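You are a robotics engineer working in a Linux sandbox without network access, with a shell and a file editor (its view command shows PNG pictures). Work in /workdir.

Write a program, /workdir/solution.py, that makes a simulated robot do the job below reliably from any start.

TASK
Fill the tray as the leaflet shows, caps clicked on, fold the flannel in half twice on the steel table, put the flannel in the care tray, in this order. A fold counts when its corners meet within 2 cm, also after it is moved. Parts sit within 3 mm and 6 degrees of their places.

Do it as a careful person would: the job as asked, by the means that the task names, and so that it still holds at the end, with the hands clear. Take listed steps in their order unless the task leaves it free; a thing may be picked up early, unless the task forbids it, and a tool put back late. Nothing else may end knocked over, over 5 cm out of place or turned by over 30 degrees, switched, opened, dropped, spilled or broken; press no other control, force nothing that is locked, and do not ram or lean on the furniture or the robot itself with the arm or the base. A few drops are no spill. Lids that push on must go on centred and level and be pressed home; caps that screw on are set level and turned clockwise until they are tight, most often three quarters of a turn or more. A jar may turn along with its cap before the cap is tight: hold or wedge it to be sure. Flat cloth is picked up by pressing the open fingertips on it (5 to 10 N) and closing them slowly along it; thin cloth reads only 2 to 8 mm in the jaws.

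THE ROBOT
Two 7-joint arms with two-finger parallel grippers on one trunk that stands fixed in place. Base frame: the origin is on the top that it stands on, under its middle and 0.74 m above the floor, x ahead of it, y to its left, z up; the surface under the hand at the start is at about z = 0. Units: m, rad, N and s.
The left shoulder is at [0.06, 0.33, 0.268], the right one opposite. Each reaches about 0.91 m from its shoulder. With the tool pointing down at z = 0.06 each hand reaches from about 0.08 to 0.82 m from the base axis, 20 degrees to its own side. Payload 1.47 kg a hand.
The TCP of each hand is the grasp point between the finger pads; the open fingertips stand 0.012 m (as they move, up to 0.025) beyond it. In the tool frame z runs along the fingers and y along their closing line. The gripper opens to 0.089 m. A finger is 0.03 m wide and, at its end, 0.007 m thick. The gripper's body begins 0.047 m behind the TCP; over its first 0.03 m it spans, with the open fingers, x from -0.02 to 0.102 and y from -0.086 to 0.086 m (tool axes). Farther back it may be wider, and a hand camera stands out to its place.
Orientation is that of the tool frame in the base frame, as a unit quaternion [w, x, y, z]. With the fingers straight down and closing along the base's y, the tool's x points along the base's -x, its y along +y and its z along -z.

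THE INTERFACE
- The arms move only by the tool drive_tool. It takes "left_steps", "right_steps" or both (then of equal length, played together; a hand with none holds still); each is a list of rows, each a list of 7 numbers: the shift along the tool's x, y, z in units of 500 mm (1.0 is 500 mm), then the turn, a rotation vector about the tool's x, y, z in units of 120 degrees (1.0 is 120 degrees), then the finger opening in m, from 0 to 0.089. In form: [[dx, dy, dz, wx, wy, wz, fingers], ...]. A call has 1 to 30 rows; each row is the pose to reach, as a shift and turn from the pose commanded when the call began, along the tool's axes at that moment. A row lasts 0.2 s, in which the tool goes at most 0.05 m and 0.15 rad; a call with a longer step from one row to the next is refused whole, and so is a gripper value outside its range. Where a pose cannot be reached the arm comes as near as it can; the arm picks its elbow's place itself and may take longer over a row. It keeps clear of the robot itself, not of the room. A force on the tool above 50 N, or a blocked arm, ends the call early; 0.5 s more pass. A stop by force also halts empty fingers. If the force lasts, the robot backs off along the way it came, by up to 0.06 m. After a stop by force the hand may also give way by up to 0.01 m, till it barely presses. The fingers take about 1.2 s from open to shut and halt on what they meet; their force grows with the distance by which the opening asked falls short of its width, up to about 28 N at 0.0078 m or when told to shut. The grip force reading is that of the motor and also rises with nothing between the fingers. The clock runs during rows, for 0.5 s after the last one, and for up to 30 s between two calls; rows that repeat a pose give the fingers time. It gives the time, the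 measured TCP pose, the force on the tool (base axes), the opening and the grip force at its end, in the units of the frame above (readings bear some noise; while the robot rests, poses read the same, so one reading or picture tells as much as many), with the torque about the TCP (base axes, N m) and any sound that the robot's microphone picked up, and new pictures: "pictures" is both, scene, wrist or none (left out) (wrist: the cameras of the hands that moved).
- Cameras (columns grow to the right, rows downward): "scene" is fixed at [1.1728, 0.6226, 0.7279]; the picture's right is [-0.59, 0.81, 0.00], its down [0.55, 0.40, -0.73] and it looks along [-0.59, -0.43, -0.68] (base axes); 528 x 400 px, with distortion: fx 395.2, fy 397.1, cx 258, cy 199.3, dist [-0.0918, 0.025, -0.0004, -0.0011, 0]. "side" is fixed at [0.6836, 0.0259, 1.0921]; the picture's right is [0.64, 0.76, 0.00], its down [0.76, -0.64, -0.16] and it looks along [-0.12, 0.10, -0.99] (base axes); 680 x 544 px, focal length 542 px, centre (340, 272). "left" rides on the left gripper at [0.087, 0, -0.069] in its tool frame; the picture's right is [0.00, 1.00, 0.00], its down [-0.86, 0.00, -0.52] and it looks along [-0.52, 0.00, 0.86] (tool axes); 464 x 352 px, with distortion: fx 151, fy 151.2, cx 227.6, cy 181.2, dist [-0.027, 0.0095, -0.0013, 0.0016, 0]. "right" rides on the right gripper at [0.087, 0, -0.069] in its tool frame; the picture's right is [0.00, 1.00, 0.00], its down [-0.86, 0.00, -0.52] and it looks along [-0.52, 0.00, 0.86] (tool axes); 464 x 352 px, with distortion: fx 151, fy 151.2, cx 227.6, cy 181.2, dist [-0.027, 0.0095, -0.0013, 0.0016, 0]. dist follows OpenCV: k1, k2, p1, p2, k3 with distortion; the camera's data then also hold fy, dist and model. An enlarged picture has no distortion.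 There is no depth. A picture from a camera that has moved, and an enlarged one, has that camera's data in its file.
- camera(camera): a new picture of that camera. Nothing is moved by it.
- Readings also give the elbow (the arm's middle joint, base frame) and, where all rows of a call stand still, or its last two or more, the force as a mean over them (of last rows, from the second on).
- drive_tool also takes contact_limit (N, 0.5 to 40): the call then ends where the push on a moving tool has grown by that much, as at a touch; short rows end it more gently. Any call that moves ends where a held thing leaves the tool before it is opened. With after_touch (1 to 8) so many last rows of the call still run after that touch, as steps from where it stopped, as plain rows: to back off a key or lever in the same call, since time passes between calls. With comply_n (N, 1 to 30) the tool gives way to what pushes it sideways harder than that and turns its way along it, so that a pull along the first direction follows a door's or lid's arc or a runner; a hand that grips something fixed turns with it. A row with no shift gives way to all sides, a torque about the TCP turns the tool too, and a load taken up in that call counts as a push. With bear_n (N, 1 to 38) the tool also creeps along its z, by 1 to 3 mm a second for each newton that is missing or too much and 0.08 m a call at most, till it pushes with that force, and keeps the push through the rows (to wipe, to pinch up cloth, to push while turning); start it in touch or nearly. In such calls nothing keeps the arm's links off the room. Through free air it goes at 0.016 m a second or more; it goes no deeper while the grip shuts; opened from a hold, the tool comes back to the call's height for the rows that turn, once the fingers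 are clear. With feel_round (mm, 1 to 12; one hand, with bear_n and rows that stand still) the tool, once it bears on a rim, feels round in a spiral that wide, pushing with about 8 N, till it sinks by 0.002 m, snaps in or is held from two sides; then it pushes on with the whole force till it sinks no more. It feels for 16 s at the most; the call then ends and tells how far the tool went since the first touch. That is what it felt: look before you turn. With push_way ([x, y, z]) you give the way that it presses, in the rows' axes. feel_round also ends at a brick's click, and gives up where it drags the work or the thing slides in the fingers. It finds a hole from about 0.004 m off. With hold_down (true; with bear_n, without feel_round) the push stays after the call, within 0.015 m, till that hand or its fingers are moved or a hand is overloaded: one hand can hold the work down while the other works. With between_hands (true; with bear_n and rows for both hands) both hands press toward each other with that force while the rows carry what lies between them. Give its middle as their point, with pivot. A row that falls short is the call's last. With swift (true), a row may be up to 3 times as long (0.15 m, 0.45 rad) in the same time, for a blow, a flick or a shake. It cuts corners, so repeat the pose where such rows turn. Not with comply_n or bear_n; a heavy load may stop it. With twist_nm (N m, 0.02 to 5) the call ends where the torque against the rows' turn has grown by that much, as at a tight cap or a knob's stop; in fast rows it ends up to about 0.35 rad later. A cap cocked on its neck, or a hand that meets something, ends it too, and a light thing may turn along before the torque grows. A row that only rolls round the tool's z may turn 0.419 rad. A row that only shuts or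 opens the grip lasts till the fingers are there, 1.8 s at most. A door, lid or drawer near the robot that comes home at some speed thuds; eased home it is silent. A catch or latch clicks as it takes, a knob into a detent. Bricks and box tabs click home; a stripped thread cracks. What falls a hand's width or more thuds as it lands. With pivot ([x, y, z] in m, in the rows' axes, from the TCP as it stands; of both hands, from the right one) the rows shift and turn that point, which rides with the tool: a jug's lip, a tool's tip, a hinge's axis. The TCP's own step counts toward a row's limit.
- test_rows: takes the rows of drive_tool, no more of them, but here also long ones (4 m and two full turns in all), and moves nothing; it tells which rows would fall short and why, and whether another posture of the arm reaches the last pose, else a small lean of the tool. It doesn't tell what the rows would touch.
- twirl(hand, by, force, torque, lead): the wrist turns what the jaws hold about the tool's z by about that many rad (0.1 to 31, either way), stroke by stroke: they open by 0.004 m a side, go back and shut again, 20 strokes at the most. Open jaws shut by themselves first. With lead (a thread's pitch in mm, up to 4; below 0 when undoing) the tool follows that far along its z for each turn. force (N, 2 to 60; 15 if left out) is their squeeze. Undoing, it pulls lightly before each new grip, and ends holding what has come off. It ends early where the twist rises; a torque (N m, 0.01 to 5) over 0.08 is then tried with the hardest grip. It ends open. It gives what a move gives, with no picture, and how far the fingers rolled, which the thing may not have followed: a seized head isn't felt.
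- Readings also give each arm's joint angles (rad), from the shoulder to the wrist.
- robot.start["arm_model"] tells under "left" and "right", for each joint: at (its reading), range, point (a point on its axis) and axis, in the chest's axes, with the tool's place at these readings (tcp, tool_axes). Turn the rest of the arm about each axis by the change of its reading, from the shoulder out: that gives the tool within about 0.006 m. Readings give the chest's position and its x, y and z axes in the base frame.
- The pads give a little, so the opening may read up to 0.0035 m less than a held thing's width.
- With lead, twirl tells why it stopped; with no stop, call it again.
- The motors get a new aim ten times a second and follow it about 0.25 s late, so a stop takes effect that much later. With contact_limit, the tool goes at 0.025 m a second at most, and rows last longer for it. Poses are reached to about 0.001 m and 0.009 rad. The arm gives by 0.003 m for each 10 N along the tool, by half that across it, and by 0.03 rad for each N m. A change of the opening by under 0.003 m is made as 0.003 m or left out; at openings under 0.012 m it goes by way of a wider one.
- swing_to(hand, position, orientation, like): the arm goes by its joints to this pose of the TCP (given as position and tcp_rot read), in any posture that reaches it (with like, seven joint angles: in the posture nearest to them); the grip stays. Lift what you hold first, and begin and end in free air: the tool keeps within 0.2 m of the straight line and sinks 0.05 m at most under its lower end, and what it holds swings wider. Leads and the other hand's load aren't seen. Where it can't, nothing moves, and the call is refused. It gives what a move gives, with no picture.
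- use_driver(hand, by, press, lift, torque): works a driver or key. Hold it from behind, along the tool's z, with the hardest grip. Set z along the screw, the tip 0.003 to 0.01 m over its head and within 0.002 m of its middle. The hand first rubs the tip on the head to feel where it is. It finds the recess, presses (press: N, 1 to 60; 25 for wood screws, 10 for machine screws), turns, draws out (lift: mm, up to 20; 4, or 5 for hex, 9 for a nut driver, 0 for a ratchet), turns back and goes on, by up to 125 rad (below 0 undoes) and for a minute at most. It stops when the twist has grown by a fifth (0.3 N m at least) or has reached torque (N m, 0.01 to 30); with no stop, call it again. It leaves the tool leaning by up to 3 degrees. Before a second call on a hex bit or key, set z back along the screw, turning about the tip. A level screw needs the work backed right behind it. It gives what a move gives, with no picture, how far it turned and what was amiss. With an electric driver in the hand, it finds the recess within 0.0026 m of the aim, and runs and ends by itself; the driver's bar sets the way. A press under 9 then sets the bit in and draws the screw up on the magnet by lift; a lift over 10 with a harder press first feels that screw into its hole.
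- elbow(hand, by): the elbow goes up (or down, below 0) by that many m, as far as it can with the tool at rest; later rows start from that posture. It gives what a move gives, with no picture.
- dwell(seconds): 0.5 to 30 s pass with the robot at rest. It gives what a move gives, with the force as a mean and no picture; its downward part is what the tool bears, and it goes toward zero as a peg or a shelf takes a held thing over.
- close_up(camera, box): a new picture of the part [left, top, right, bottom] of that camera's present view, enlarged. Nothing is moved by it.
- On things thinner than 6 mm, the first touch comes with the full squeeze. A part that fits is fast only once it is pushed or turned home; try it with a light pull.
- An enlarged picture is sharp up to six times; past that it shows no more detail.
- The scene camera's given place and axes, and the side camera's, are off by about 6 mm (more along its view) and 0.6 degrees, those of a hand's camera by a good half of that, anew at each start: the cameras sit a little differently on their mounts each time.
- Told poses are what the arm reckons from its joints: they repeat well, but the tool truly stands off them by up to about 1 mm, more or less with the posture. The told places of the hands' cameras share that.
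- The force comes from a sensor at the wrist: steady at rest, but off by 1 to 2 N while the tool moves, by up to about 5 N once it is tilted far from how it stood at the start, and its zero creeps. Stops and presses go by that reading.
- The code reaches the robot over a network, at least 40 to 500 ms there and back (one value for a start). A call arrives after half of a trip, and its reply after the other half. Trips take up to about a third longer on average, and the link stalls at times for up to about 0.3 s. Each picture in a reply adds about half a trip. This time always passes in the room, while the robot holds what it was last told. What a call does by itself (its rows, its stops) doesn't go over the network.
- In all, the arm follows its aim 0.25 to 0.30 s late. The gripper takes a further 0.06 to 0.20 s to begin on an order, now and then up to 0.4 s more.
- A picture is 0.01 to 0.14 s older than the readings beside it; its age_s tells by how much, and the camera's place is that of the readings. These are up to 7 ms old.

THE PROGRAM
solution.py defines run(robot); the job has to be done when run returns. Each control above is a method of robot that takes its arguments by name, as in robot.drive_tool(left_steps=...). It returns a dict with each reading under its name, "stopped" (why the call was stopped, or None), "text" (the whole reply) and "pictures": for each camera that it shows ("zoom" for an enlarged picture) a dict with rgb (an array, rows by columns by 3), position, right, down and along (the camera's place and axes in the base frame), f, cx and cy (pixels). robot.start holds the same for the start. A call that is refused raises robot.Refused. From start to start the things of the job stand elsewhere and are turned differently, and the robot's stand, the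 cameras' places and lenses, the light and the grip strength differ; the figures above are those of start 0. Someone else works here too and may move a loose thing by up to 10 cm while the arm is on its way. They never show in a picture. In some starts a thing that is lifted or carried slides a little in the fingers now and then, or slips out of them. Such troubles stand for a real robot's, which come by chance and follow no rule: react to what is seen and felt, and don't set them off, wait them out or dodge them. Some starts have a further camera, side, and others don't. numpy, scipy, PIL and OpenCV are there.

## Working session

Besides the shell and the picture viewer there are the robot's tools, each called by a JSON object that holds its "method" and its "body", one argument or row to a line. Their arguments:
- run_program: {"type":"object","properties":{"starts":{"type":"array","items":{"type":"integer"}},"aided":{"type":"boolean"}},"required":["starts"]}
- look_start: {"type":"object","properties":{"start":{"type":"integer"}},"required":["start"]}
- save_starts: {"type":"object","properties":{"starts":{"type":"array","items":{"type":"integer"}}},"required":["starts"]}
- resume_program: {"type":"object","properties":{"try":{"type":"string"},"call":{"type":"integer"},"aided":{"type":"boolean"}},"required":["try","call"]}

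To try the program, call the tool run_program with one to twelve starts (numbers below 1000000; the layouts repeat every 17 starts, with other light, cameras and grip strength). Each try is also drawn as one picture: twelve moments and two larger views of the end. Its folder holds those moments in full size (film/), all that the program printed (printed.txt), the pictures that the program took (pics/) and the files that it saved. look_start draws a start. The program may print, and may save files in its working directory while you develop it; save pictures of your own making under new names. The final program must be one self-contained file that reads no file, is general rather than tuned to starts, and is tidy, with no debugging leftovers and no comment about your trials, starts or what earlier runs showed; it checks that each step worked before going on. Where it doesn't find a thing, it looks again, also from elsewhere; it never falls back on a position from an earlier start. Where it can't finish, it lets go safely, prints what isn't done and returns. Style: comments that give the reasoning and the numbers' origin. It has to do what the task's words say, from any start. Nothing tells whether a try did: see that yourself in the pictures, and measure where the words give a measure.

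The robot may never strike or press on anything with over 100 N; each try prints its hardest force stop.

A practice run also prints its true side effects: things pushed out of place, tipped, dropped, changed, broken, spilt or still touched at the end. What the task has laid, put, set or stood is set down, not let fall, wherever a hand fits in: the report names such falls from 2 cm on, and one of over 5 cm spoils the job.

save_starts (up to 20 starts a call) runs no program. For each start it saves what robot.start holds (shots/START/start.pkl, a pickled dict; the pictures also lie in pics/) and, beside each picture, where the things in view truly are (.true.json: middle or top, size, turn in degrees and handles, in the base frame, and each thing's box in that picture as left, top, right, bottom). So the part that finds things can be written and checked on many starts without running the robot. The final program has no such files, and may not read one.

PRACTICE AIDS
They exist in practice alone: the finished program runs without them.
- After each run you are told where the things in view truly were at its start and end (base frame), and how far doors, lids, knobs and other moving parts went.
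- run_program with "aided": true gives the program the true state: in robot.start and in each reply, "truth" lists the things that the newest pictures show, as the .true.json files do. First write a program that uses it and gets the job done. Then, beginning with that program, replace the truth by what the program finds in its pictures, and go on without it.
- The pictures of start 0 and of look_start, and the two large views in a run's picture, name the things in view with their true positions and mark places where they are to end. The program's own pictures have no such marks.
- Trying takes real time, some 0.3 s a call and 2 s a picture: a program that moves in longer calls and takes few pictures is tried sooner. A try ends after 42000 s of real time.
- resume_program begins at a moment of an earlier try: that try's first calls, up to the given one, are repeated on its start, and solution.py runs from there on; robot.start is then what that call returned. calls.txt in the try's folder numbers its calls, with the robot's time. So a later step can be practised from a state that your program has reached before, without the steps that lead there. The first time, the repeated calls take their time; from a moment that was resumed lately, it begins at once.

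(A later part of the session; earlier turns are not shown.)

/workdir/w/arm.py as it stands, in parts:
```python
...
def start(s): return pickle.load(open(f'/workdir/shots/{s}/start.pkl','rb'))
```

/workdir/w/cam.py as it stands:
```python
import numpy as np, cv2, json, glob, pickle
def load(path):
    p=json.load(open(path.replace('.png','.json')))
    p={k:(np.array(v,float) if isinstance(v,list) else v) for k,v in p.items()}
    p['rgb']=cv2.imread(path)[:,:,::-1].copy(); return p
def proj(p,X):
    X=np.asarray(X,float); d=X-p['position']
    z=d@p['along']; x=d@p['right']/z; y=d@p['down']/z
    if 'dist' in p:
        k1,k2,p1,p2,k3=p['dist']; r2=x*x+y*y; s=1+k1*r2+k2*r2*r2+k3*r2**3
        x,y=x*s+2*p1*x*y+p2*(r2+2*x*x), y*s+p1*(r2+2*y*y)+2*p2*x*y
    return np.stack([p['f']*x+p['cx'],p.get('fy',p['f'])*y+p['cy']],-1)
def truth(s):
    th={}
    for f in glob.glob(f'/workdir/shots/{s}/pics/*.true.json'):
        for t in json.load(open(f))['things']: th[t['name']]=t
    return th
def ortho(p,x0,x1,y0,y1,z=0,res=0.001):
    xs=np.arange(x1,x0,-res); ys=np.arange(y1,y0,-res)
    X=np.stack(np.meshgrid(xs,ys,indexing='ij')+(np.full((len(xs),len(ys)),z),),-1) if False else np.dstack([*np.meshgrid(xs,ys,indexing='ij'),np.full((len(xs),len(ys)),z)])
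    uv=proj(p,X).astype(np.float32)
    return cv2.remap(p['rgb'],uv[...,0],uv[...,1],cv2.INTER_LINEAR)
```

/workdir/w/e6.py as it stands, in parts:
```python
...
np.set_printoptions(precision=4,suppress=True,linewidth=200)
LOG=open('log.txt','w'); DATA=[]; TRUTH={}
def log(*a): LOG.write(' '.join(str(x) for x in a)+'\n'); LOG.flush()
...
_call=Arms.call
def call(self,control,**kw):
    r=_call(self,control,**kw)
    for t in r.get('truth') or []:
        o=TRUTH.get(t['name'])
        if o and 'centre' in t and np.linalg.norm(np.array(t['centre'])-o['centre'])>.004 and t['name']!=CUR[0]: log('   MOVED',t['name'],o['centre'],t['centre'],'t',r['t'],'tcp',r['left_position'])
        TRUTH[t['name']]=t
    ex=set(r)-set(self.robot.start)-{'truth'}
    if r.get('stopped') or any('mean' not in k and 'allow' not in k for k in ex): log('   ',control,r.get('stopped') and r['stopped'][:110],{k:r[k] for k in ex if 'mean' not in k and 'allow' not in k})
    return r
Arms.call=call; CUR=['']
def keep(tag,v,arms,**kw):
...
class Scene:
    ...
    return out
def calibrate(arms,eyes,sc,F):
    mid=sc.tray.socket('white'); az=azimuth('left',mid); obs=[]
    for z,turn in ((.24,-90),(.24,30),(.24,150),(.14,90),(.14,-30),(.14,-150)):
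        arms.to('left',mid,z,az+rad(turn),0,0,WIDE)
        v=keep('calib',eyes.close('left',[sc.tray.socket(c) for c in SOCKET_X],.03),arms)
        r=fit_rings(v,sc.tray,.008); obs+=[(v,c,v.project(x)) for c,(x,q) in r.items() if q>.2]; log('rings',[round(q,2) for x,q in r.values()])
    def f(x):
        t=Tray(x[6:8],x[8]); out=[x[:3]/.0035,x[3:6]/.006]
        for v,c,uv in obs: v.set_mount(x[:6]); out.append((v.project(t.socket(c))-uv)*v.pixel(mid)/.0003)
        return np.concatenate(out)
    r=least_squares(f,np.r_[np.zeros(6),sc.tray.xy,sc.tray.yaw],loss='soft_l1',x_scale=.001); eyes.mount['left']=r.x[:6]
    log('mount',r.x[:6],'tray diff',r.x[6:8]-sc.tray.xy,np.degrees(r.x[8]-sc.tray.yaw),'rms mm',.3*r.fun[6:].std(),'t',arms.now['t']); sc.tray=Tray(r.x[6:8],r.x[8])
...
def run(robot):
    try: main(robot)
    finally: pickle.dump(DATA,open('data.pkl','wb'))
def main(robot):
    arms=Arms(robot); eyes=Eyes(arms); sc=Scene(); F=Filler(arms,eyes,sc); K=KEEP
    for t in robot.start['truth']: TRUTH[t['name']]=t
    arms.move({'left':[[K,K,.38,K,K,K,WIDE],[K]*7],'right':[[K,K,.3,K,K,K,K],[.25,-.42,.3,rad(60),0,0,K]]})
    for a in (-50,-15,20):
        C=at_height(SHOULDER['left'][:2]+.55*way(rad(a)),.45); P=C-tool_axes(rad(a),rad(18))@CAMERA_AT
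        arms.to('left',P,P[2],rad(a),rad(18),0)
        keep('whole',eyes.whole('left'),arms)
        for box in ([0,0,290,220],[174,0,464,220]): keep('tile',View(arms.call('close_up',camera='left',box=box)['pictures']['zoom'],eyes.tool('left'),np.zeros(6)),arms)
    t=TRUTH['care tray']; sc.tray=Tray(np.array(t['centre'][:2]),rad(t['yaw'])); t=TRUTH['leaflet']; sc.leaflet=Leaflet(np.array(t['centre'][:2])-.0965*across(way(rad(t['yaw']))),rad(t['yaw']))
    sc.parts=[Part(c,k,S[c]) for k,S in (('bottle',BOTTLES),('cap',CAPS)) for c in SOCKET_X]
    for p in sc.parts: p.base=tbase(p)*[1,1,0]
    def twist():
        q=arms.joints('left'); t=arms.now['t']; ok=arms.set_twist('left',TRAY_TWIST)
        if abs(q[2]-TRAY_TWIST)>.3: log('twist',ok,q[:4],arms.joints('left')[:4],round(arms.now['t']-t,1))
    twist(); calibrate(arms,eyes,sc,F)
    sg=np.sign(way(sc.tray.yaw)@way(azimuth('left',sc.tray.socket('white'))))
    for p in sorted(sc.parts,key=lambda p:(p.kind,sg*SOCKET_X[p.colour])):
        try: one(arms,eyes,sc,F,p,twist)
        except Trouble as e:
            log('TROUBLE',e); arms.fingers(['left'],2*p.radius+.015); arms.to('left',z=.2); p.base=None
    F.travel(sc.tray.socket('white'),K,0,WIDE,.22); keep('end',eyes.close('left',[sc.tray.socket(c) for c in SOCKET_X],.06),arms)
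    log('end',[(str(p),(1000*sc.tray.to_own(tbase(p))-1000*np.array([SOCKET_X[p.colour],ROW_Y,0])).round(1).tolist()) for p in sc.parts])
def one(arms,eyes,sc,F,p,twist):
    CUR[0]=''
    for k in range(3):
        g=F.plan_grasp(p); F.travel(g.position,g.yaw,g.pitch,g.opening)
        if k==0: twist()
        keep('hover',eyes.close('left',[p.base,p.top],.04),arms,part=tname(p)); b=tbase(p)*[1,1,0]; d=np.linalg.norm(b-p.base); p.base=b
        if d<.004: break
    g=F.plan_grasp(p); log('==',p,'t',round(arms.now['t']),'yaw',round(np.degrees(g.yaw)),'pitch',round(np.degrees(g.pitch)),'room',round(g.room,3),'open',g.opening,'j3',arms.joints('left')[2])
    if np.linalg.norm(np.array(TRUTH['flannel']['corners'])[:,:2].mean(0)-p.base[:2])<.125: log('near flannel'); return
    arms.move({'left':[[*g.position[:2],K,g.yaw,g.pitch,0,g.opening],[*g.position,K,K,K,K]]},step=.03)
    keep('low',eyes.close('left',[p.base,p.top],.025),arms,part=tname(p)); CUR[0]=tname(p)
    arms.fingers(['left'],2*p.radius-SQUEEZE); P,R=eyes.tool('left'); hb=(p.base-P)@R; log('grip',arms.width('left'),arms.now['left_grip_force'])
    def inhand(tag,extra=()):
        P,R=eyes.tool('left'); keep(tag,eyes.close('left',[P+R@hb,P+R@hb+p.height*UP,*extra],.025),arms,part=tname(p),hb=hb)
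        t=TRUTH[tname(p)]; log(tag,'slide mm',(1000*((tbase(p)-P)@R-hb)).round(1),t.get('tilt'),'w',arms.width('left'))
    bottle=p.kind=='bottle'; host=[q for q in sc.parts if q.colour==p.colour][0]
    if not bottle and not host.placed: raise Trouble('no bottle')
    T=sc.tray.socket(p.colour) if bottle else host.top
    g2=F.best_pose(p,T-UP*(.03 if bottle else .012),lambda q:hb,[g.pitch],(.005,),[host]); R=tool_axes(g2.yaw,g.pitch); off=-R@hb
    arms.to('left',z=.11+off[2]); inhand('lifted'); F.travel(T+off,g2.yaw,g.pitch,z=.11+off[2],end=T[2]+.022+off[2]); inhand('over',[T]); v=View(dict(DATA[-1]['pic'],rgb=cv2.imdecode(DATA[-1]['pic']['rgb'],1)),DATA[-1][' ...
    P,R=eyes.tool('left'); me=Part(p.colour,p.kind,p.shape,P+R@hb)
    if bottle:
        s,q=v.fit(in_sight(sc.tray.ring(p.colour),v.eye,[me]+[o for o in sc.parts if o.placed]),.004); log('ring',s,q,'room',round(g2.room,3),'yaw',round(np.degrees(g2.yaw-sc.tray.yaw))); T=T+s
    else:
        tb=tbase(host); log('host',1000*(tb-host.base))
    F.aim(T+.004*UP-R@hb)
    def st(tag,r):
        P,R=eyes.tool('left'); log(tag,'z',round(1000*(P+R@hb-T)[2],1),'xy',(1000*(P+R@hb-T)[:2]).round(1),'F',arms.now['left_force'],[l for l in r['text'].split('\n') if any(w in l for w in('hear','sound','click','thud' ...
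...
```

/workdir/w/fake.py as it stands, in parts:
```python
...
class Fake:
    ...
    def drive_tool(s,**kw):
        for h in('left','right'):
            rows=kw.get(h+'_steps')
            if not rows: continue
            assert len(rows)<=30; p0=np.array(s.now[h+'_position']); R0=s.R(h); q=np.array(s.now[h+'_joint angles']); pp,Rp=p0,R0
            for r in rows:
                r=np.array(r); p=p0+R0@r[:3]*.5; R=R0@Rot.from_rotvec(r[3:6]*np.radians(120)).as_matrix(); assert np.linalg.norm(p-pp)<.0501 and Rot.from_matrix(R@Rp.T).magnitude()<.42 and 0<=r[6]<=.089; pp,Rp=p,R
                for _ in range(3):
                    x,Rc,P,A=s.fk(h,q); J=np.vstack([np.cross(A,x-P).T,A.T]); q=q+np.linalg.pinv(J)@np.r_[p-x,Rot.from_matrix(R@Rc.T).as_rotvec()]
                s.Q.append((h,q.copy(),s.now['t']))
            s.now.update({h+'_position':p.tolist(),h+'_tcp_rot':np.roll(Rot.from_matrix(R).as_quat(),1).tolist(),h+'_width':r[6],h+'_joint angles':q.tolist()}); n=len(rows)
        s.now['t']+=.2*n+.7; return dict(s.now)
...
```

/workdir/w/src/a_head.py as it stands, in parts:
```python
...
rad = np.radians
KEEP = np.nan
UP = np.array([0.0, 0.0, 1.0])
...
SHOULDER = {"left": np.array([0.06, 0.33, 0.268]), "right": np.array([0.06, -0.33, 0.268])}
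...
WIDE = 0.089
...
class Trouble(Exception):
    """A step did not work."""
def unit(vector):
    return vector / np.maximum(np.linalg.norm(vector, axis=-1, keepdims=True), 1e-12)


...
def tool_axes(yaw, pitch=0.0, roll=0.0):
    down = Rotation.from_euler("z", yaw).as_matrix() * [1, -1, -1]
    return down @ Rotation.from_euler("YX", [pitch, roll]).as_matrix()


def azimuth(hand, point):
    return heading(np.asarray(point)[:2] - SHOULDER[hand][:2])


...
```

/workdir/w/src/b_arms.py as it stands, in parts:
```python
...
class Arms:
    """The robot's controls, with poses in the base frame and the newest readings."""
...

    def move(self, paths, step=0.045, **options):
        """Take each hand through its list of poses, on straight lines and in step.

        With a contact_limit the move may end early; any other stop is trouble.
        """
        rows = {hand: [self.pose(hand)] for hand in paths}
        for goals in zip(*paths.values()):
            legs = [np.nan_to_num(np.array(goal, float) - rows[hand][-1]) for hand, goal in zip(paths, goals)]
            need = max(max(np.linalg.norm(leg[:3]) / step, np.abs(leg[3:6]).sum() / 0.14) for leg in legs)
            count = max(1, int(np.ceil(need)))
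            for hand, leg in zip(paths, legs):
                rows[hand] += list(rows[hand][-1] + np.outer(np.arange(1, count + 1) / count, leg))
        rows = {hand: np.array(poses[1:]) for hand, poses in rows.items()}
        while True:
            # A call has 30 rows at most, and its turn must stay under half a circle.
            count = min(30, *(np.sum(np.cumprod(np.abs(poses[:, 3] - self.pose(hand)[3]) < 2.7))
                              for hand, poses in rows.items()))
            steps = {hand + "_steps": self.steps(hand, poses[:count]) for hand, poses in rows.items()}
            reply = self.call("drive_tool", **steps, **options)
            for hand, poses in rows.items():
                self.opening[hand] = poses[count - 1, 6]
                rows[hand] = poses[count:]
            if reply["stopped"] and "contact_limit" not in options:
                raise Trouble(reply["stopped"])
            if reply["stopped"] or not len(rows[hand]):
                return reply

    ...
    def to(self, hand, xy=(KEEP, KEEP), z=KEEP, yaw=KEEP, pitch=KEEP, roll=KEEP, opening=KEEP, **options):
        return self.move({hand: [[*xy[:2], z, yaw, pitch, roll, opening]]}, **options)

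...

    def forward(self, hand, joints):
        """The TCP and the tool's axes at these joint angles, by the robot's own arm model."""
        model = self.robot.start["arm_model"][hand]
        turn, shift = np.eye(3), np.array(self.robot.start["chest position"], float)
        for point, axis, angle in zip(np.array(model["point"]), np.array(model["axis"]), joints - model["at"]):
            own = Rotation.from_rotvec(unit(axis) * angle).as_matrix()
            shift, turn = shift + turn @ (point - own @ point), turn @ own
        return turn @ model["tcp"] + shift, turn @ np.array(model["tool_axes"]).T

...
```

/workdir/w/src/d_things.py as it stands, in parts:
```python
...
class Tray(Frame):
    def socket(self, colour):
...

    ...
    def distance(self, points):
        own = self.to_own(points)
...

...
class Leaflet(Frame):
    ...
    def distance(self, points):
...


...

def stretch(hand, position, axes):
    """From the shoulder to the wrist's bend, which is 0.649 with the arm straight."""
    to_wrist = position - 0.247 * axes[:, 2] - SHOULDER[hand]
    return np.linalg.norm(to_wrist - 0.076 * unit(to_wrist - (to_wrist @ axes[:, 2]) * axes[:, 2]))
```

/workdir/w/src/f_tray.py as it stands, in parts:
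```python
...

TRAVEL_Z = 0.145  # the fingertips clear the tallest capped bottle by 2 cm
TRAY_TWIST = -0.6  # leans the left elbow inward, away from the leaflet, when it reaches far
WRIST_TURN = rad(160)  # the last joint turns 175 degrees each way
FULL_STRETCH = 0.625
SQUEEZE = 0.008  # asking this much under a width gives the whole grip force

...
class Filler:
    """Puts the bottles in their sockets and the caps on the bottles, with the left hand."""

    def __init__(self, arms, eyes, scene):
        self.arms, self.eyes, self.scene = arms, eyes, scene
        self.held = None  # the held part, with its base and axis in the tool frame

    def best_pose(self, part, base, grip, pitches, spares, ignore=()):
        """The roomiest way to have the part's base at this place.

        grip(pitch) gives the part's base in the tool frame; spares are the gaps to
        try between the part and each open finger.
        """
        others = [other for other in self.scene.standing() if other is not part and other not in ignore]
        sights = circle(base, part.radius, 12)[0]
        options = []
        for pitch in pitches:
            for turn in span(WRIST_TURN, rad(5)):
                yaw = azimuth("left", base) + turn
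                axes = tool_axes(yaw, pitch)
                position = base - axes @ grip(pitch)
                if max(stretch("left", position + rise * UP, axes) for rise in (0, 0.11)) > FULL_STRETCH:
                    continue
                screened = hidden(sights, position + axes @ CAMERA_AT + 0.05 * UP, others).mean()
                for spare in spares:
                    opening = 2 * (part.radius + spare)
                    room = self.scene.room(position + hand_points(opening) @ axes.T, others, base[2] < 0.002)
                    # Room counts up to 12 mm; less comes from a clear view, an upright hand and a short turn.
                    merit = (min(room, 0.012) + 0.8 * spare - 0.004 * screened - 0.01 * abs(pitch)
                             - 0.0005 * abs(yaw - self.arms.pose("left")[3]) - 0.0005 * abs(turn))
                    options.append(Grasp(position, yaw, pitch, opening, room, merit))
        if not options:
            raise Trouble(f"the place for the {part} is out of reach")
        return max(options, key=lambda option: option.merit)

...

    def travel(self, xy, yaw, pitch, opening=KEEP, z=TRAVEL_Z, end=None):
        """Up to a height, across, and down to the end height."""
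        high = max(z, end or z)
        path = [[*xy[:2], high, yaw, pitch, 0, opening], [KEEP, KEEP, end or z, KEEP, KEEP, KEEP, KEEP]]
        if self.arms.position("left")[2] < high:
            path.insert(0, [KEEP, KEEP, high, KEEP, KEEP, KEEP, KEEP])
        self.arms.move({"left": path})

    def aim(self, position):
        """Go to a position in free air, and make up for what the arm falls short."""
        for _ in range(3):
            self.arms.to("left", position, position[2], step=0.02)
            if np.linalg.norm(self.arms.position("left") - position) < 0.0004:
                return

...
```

```bash
cd /workdir; python3 - <<'E'
s=open('w/src/b_arms.py').read()
i=s.index('    def move(self'); j=s.index('        while True:')
s=s[:i]+'''    def rows(self, paths, step):
        """Each hand's list of poses, cut into rows along straight lines and in step."""
        rows = {hand: [self.pose(hand)] for hand in paths}
        for goals in zip(*paths.values()):
            legs = [np.nan_to_num(np.array(goal, float) - rows[hand][-1]) for hand, goal in zip(paths, goals)]
            need = max(max(np.linalg.norm(leg[:3]) / step, np.abs(leg[3:6]).sum() / 0.14) for leg in legs)
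            count = max(1, int(np.ceil(need)))
            for hand, leg in zip(paths, legs):
                rows[hand] += list(rows[hand][-1] + np.outer(np.arange(1, count + 1) / count, leg))
        return {hand: np.array(poses[1:]) for hand, poses in rows.items()}

    def move(self, paths, step=0.045, **options):
        """Take each hand through its poses.  Only a contact_limit may end that early."""
        rows = self.rows(paths, step)
'''+s[j:]
i=s.index('    def forward(self')
s=s[:i]+'''    def links(self, hand, joints):
        """The TCP, the tool's axes and each joint's point and axis, by the robot's arm model."""
        model = self.robot.start["arm_model"][hand]
        turn, shift = np.eye(3), np.array(self.robot.start["chest position"], float)
        points, axes = np.array(model["point"]), unit(np.array(model["axis"]))
        for i, angle in enumerate(joints - model["at"]):
            own = turn @ cv2.Rodrigues(axes[i] * angle)[0]
            shift = shift + (turn - own) @ points[i]
            turn = own
            points[i], axes[i] = turn @ points[i] + shift, turn @ axes[i]
        return turn @ model["tcp"] + shift, turn @ np.array(model["tool_axes"]).T, points, axes

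    def solve(self, hand, joints, pose, free=slice(None), rounds=2):
        """The joint angles for a pose, by the least change of the free joints."""
        joints = np.array(joints)
        for _ in range(rounds):
            position, turned, points, axes = self.links(hand, joints)
            miss = np.r_[pose[:3] - position, cv2.Rodrigues(tool_axes(*pose[3:6]) @ turned.T)[0].ravel()]
            rates = np.c_[np.cross(axes, position - points), axes][free].T
            change = rates.T @ np.linalg.solve(rates @ rates.T + 1e-4 * np.eye(6), miss)
            joints[free] += change / max(1.0, np.abs(change).max() / 0.4)
        return joints

    def foresee(self, hand, joints, path):
        """The joint angles along a path: the robot, too, changes its joints as little as it can."""
        course = [joints]
        for pose in self.rows({hand: path}, 0.045)[hand]:
            course.append(self.solve(hand, course[-1], pose))
        return course

    def twisted(self, hand, twist):
        """Joint angles for the present pose, elbow up, with the upper arm twisted by this much."""
        pose, side = self.pose(hand), 1 if hand == "left" else -1
        toward = azimuth(hand, pose)
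        joints = np.array([-side * toward, 0.3, 0, 1.8, 0, 1.0, side * (pose[3] - toward)])
        for share in (0, 0.5, 1):
            joints[2] = share * twist
            joints = self.solve(hand, joints, pose, [0, 1, 3, 4, 5, 6], 8)
        return joints

    def swing(self, hand, joints):
        """Change to this posture with the tool where it is; tells whether the robot did."""
        try:
            reply = self.call("swing_to", hand=hand, position=self.now[hand + "_position"],
                              orientation=self.now[hand + "_tcp_rot"], like=joints.tolist())
        except self.robot.Refused:
            return False
        if reply["stopped"]:
            raise Trouble(reply["stopped"])
        return True

'''
open('w/src/b_arms.py','w').write(s)
s=open('w/src/d_things.py').read()
i=s.index('def stretch(')
s=s[:i]+'''def reachable(hand, position, axes):
    """Whether the arm has this pose with both its elbow and its wrist well bent."""
    # The wrist bends 0.247 behind the TCP and 0.076 aside; the links to it are 0.298 and 0.351 long.
    wrist = position - 0.247 * axes[:, 2] - SHOULDER[hand]
    wrist -= 0.076 * unit(wrist - (wrist @ axes[:, 2]) * axes[:, 2])
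    length = np.linalg.norm(wrist)
    if not 0.15 < length < 0.625:
        return False
    # The forearm's axis lies 0.22 rad steeper than its link.
    slope = np.arcsin(wrist[2] / length) - np.arccos((length ** 2 + 0.351 ** 2 - 0.298 ** 2) / (0.702 * length)) - 0.22
    forearm = np.append(np.cos(slope) * unit(wrist[:2]), np.sin(slope))
    return forearm @ axes[:, 2] < np.cos(0.4)

'''
open('w/src/d_things.py','w').write(s)
s=open('w/src/f_tray.py').read()
s=s.replace('''if max(stretch("left", position + rise * UP, axes) for rise in (0, 0.11)) > FULL_STRETCH:''','''if not all(reachable("left", position + rise * UP, axes) for rise in (0, 0.11)):''')
s=s.replace('''TRAY_TWIST = -0.6  # leans the left elbow inward, away from the leaflet, when it reaches far
''','').replace('FULL_STRETCH = 0.625\n','').replace('''TRAVEL_Z = 0.145  # the fingertips clear the tallest capped bottle by 2 cm
''','')
i=s.index('    def travel(');j=s.index('    def aim(')
s=s[:i]+s[j:]
s=s.replace('''def __init__(self, arms, eyes, scene):
        self.arms, self.eyes, self.scene = arms, eyes, scene''','''def __init__(self, arms, eyes, scene, pilot):
        self.arms, self.eyes, self.scene, self.pilot = arms, eyes, scene, pilot''')
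open('w/src/f_tray.py','w').write(s)
open('w/src/e_pilot.py','w').write('''
# ---------------------------------------------------------------- getting about

TRAVEL_Z = 0.145  # the fingertips clear the tallest capped bottle by 2 cm
SWING_Z = 0.21  # a change of posture may dip the tool by 5 cm
TWISTS = (-0.8, -0.4, 0.0, 0.4, 0.8)


class Pilot:
    """Takes a hand from place to place over the things, and minds its elbow.

    The upper arm's twist creeps with every trip of the hand.  Left alone, the
    elbow would end up in the leaflet or down on the table.
    """

    def __init__(self, arms, scene):
        self.arms, self.scene = arms, scene

    def strain(self, hand, course):
        """How awkward a run of joint angles is: 0 is easy, 1 is worth a change of posture."""
        course = np.array(course)
        strain = 4 * max(0, np.abs(course[:, 2]).max() - 0.9) + 4 * max(0, np.abs(course[:, 6]).max() - 2.85)
        strain += 4 * max(0, np.abs(course[:, 4]).max() - 1.3)
        gap = 0.03
        for joints in course[::2]:
            _, _, points, axes = self.arms.links(hand, joints)
            upper = np.outer([0, 0.2, 0.4, 0.7, 1], points[2] - SHOULDER[hand]) + SHOULDER[hand]
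            # The links are 0.047 in radius; the first third of the upper arm runs 0.062 aside.
            body = np.concatenate([upper, upper[:3] - 0.062 * axes[1], np.linspace(points[3], points[4], 4)])
            gap = min(gap, body[:, 2].min() - 0.16)
            if self.scene.leaflet:
                gap = min(gap, self.scene.leaflet.distance(body).min() - 0.047)
        return strain + (0.03 - gap) / 0.005

    def ease(self, hand, path):
        """Take the posture, here in free air, in which the path ahead is easiest."""
        arms = self.arms
        now = self.strain(hand, arms.foresee(hand, arms.joints(hand), path))
        if now < 1:
            return
        postures = [arms.twisted(hand, twist) for twist in TWISTS]
        strains = [self.strain(hand, arms.foresee(hand, joints, path)) + 0.2 * abs(joints[2]) for joints in postures]
        for best in np.argsort(strains):
            if strains[best] > now - 0.6:
                return
            if arms.position(hand)[2] < SWING_Z - 0.01:
                arms.to(hand, z=SWING_Z)
            if arms.swing(hand, arms.twisted(hand, TWISTS[best])):
                return

    def travel(self, hand, pose, over=TRAVEL_Z, then=()):
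        """Up to a height, across and down to the pose; then is the path that is meant to follow."""
        high = max(over, pose[2])
        path = [[*pose[:2], high, *pose[3:]], list(pose)]
        rise = [[KEEP, KEEP, high, KEEP, KEEP, KEEP, KEEP]]
        self.ease(hand, rise + path + list(then))
        self.arms.move({hand: (rise if self.arms.position(hand)[2] < high else []) + path})

''')
s=open('w/e6.py').read()
s=s.replace("F=Filler(arms,eyes,sc); K=KEEP","sc.leaflet=None; pl=Pilot(arms,sc); F=Filler(arms,eyes,sc,pl)")
s=s.replace("arms.to('left',P,P[2],rad(a),rad(18),0)","pl.travel('left',[*P,rad(a),rad(18),0,K],over=.36)")
i=s.index('    def twist():');j=s.index("    sg=np.sign(")
s=s[:i]+"    calibrate(arms,eyes,sc,F)\n"+s[j:]
s=s.replace("arms.to('left',mid,z,az+rad(turn),0,0,WIDE)","F.pilot.travel('left',[*mid[:2],z,az+rad(turn),0,0,WIDE],over=.14)")
s=s.replace("F,p,twist)","F,p)").replace("        if k==0: twist()\n","")
s=s.replace("F.travel(sc.tray.socket('white'),K,0,WIDE,.22)","pl.travel('left',[*sc.tray.socket('white')[:2],.22,K,0,0,WIDE])")
s=s.replace("F.travel(g.position,g.yaw,g.pitch,g.opening)","F.pilot.travel('left',[*g.position[:2],TRAVEL_Z,g.yaw,g.pitch,0,g.opening],then=[[*g.position,K,K,K,K]])")
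s=s.replace("F.travel(T+off,g2.yaw,g.pitch,z=.11+off[2],end=T[2]+.022+off[2])","F.pilot.travel('left',[*(T+off+.022*UP),g2.yaw,g.pitch,0,K],over=.11+off[2],then=[[*(T+off-.03*UP),K,K,K,K]])")
s=s.replace("Arms.call=call;","""_swing=Arms.swing
def swing(self,h,q):
    q0=self.joints(h); t=self.now['t']; p=self.position(h); ok=_swing(self,h,q); log('twist',ok,p,q0,'like',q,'got',self.joints(h)[:3],round(self.now['t']-t,1)); return ok
Arms.swing=swing
Arms.call=call;""")
s=s.replace("    r=_call(self,control,**kw)\n","    try: r=_call(self,control,**kw)\n    except self.robot.Refused as e: log('REFUSED',e); raise\n    QS.append((r['t'],r['left_joint angles']))\n").replace("DATA=[];","DATA=[]; QS=[];").replace("pickle.dump(DATA,","pickle.dump(QS,open('qs.pkl','wb')); pickle.dump(DATA,")
open('w/e6.py','w').write(s)
E
cat > w/b6.sh <<'E'
cd /workdir; cat w/src/a_head.py w/src/b_arms.py w/src/c_view.py w/src/d_things.py w/src/e_pilot.py w/src/f_tray.py w/e6.py > solution.py
E
sh w/b6.sh; sed -i 's/np.linalg.pinv(J)@np.r_\[p-x,Rot.from_matrix(R@Rc.T).as_rotvec()\]/J.T@np.linalg.solve(J@J.T+1e-4*np.eye(6),np.r_[p-x,Rot.from_matrix(R@Rc.T).as_rotvec()])/; s/for _ in range(3):/for _ in range(2):/' w/fake.py; (python3 w/post.py "range(9)" > /tmp/p1.txt 2>&1 &  sed 's#/tmp/fk#/tmp/fk2#' w/post.py > w/post2.py; mkdir -p /tmp/fk2; python3 w/post2.py "range(9,17)" > /tmp/p2.txt 2>&1; wait); cat /tmp/p1.txt /tmp/p2.txt
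```

```text
0 clear 0.032 elbow z 0.20 j2 -0.29 j3 -0.72 0.29 j4 -0.88 j5 0.64 j6 0.36 j7 2.56 twists 0 trouble 0 rooms [0.013, 0.016] 
1 clear 0.039 elbow z 0.40 j2 -0.47 j3 -0.33 0.6 j4 1.05 j5 0.32 j6 0.39 j7 2.62 twists 0 trouble 0 rooms [0.014, 0.014] 
2 clear 0.051 elbow z 0.38 j2 -0.51 j3 0.11 0.92 j4 0.97 j5 1.29 j6 0.31 j7 2.63 twists 0 trouble 0 rooms [0.016, 0.023] 
3 clear 0.015 elbow z 0.38 j2 -0.85 j3 -1.24 0.62 j4 1.01 j5 0.79 j6 0.33 j7 2.57 twists 3 trouble 0 rooms [0.011, 0.014] 
4 clear -0.016 elbow z 0.22 j2 -0.35 j3 -1.01 0.69 j4 -0.03 j5 0.68 j6 0.29 j7 2.56 twists 2 trouble 0 rooms [0.012, 0.012] 
5 clear 0.072 elbow z 0.39 j2 -0.67 j3 -0.98 0.31 j4 1.02 j5 0.37 j6 0.41 j7 2.58 twists 1 trouble 0 rooms [0.009, 0.013] 
6 clear 0.029 elbow z 0.35 j2 -0.4 j3 -0.86 0.58 j4 0.77 j5 0.35 j6 0.47 j7 2.56 twists 1 trouble 0 rooms [0.011, 0.016] 
7 clear -0.009 elbow z 0.14 j2 -0.47 j3 -0.93 0.62 j4 -0.91 j5 0.98 j6 0.42 j7 2.56 twists 4 trouble 0 rooms [0.013, 0.014] 
8 clear 0.036 elbow z 0.40 j2 -0.69 j3 -1.05 0.1 j4 1.25 j5 0.71 j6 0.34 j7 2.72 twists 1 trouble 0 rooms [0.012, 0.014] 
9 clear 0.067 elbow z 0.40 j2 -0.48 j3 -0.45 0.44 j4 1.02 j5 0.26 j6 0.37 j7 2.59 twists 0 trouble 0 rooms [0.007, 0.013] 
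10 clear 0.086 elbow z 0.40 j2 -0.51 j3 -1.06 0.61 j4 1.04 j5 0.42 j6 0.36 j7 2.6 twists 1 trouble 0 rooms [0.012, 0.014] 
11 clear -0.047 elbow z 0.14 j2 -0.81 j3 -1.06 0.6 j4 -0.46 j5 0.72 j6 0.12 j7 2.58 twists 2 trouble 0 rooms [0.017, 0.017] 
12 clear 0.010 elbow z 0.26 j2 -0.37 j3 -1.08 0.56 j4 0.27 j5 0.93 j6 0.52 j7 2.55 twists 3 trouble 0 rooms [0.012, 0.013] 
13 clear 0.007 elbow z 0.18 j2 -0.67 j3 -1.09 0.86 j4 -0.45 j5 0.87 j6 0.29 j7 2.74 twists 4 trouble 0 rooms [0.013, 0.014] 
14 clear 0.031 elbow z 0.40 j2 -0.3 j3 -0.57 0.43 j4 1.0 j5 0.38 j6 0.38 j7 2.52 twists 0 trouble 0 rooms [0.014, 0.015] 
15 clear 0.028 elbow z 0.36 j2 -0.53 j3 -0.46 0.91 j4 0.84 j5 0.3 j6 0.49 j7 2.88 twists 1 trouble 0 rooms [0.012, 0.013] 
16 clear 0.027 elbow z 0.36 j2 -0.51 j3 -0.04 0.77 j4 0.82 j5 0.44 j6 0.48 j7 2.61 twists 0 trouble 0 rooms [0.012, 0.015] 
```

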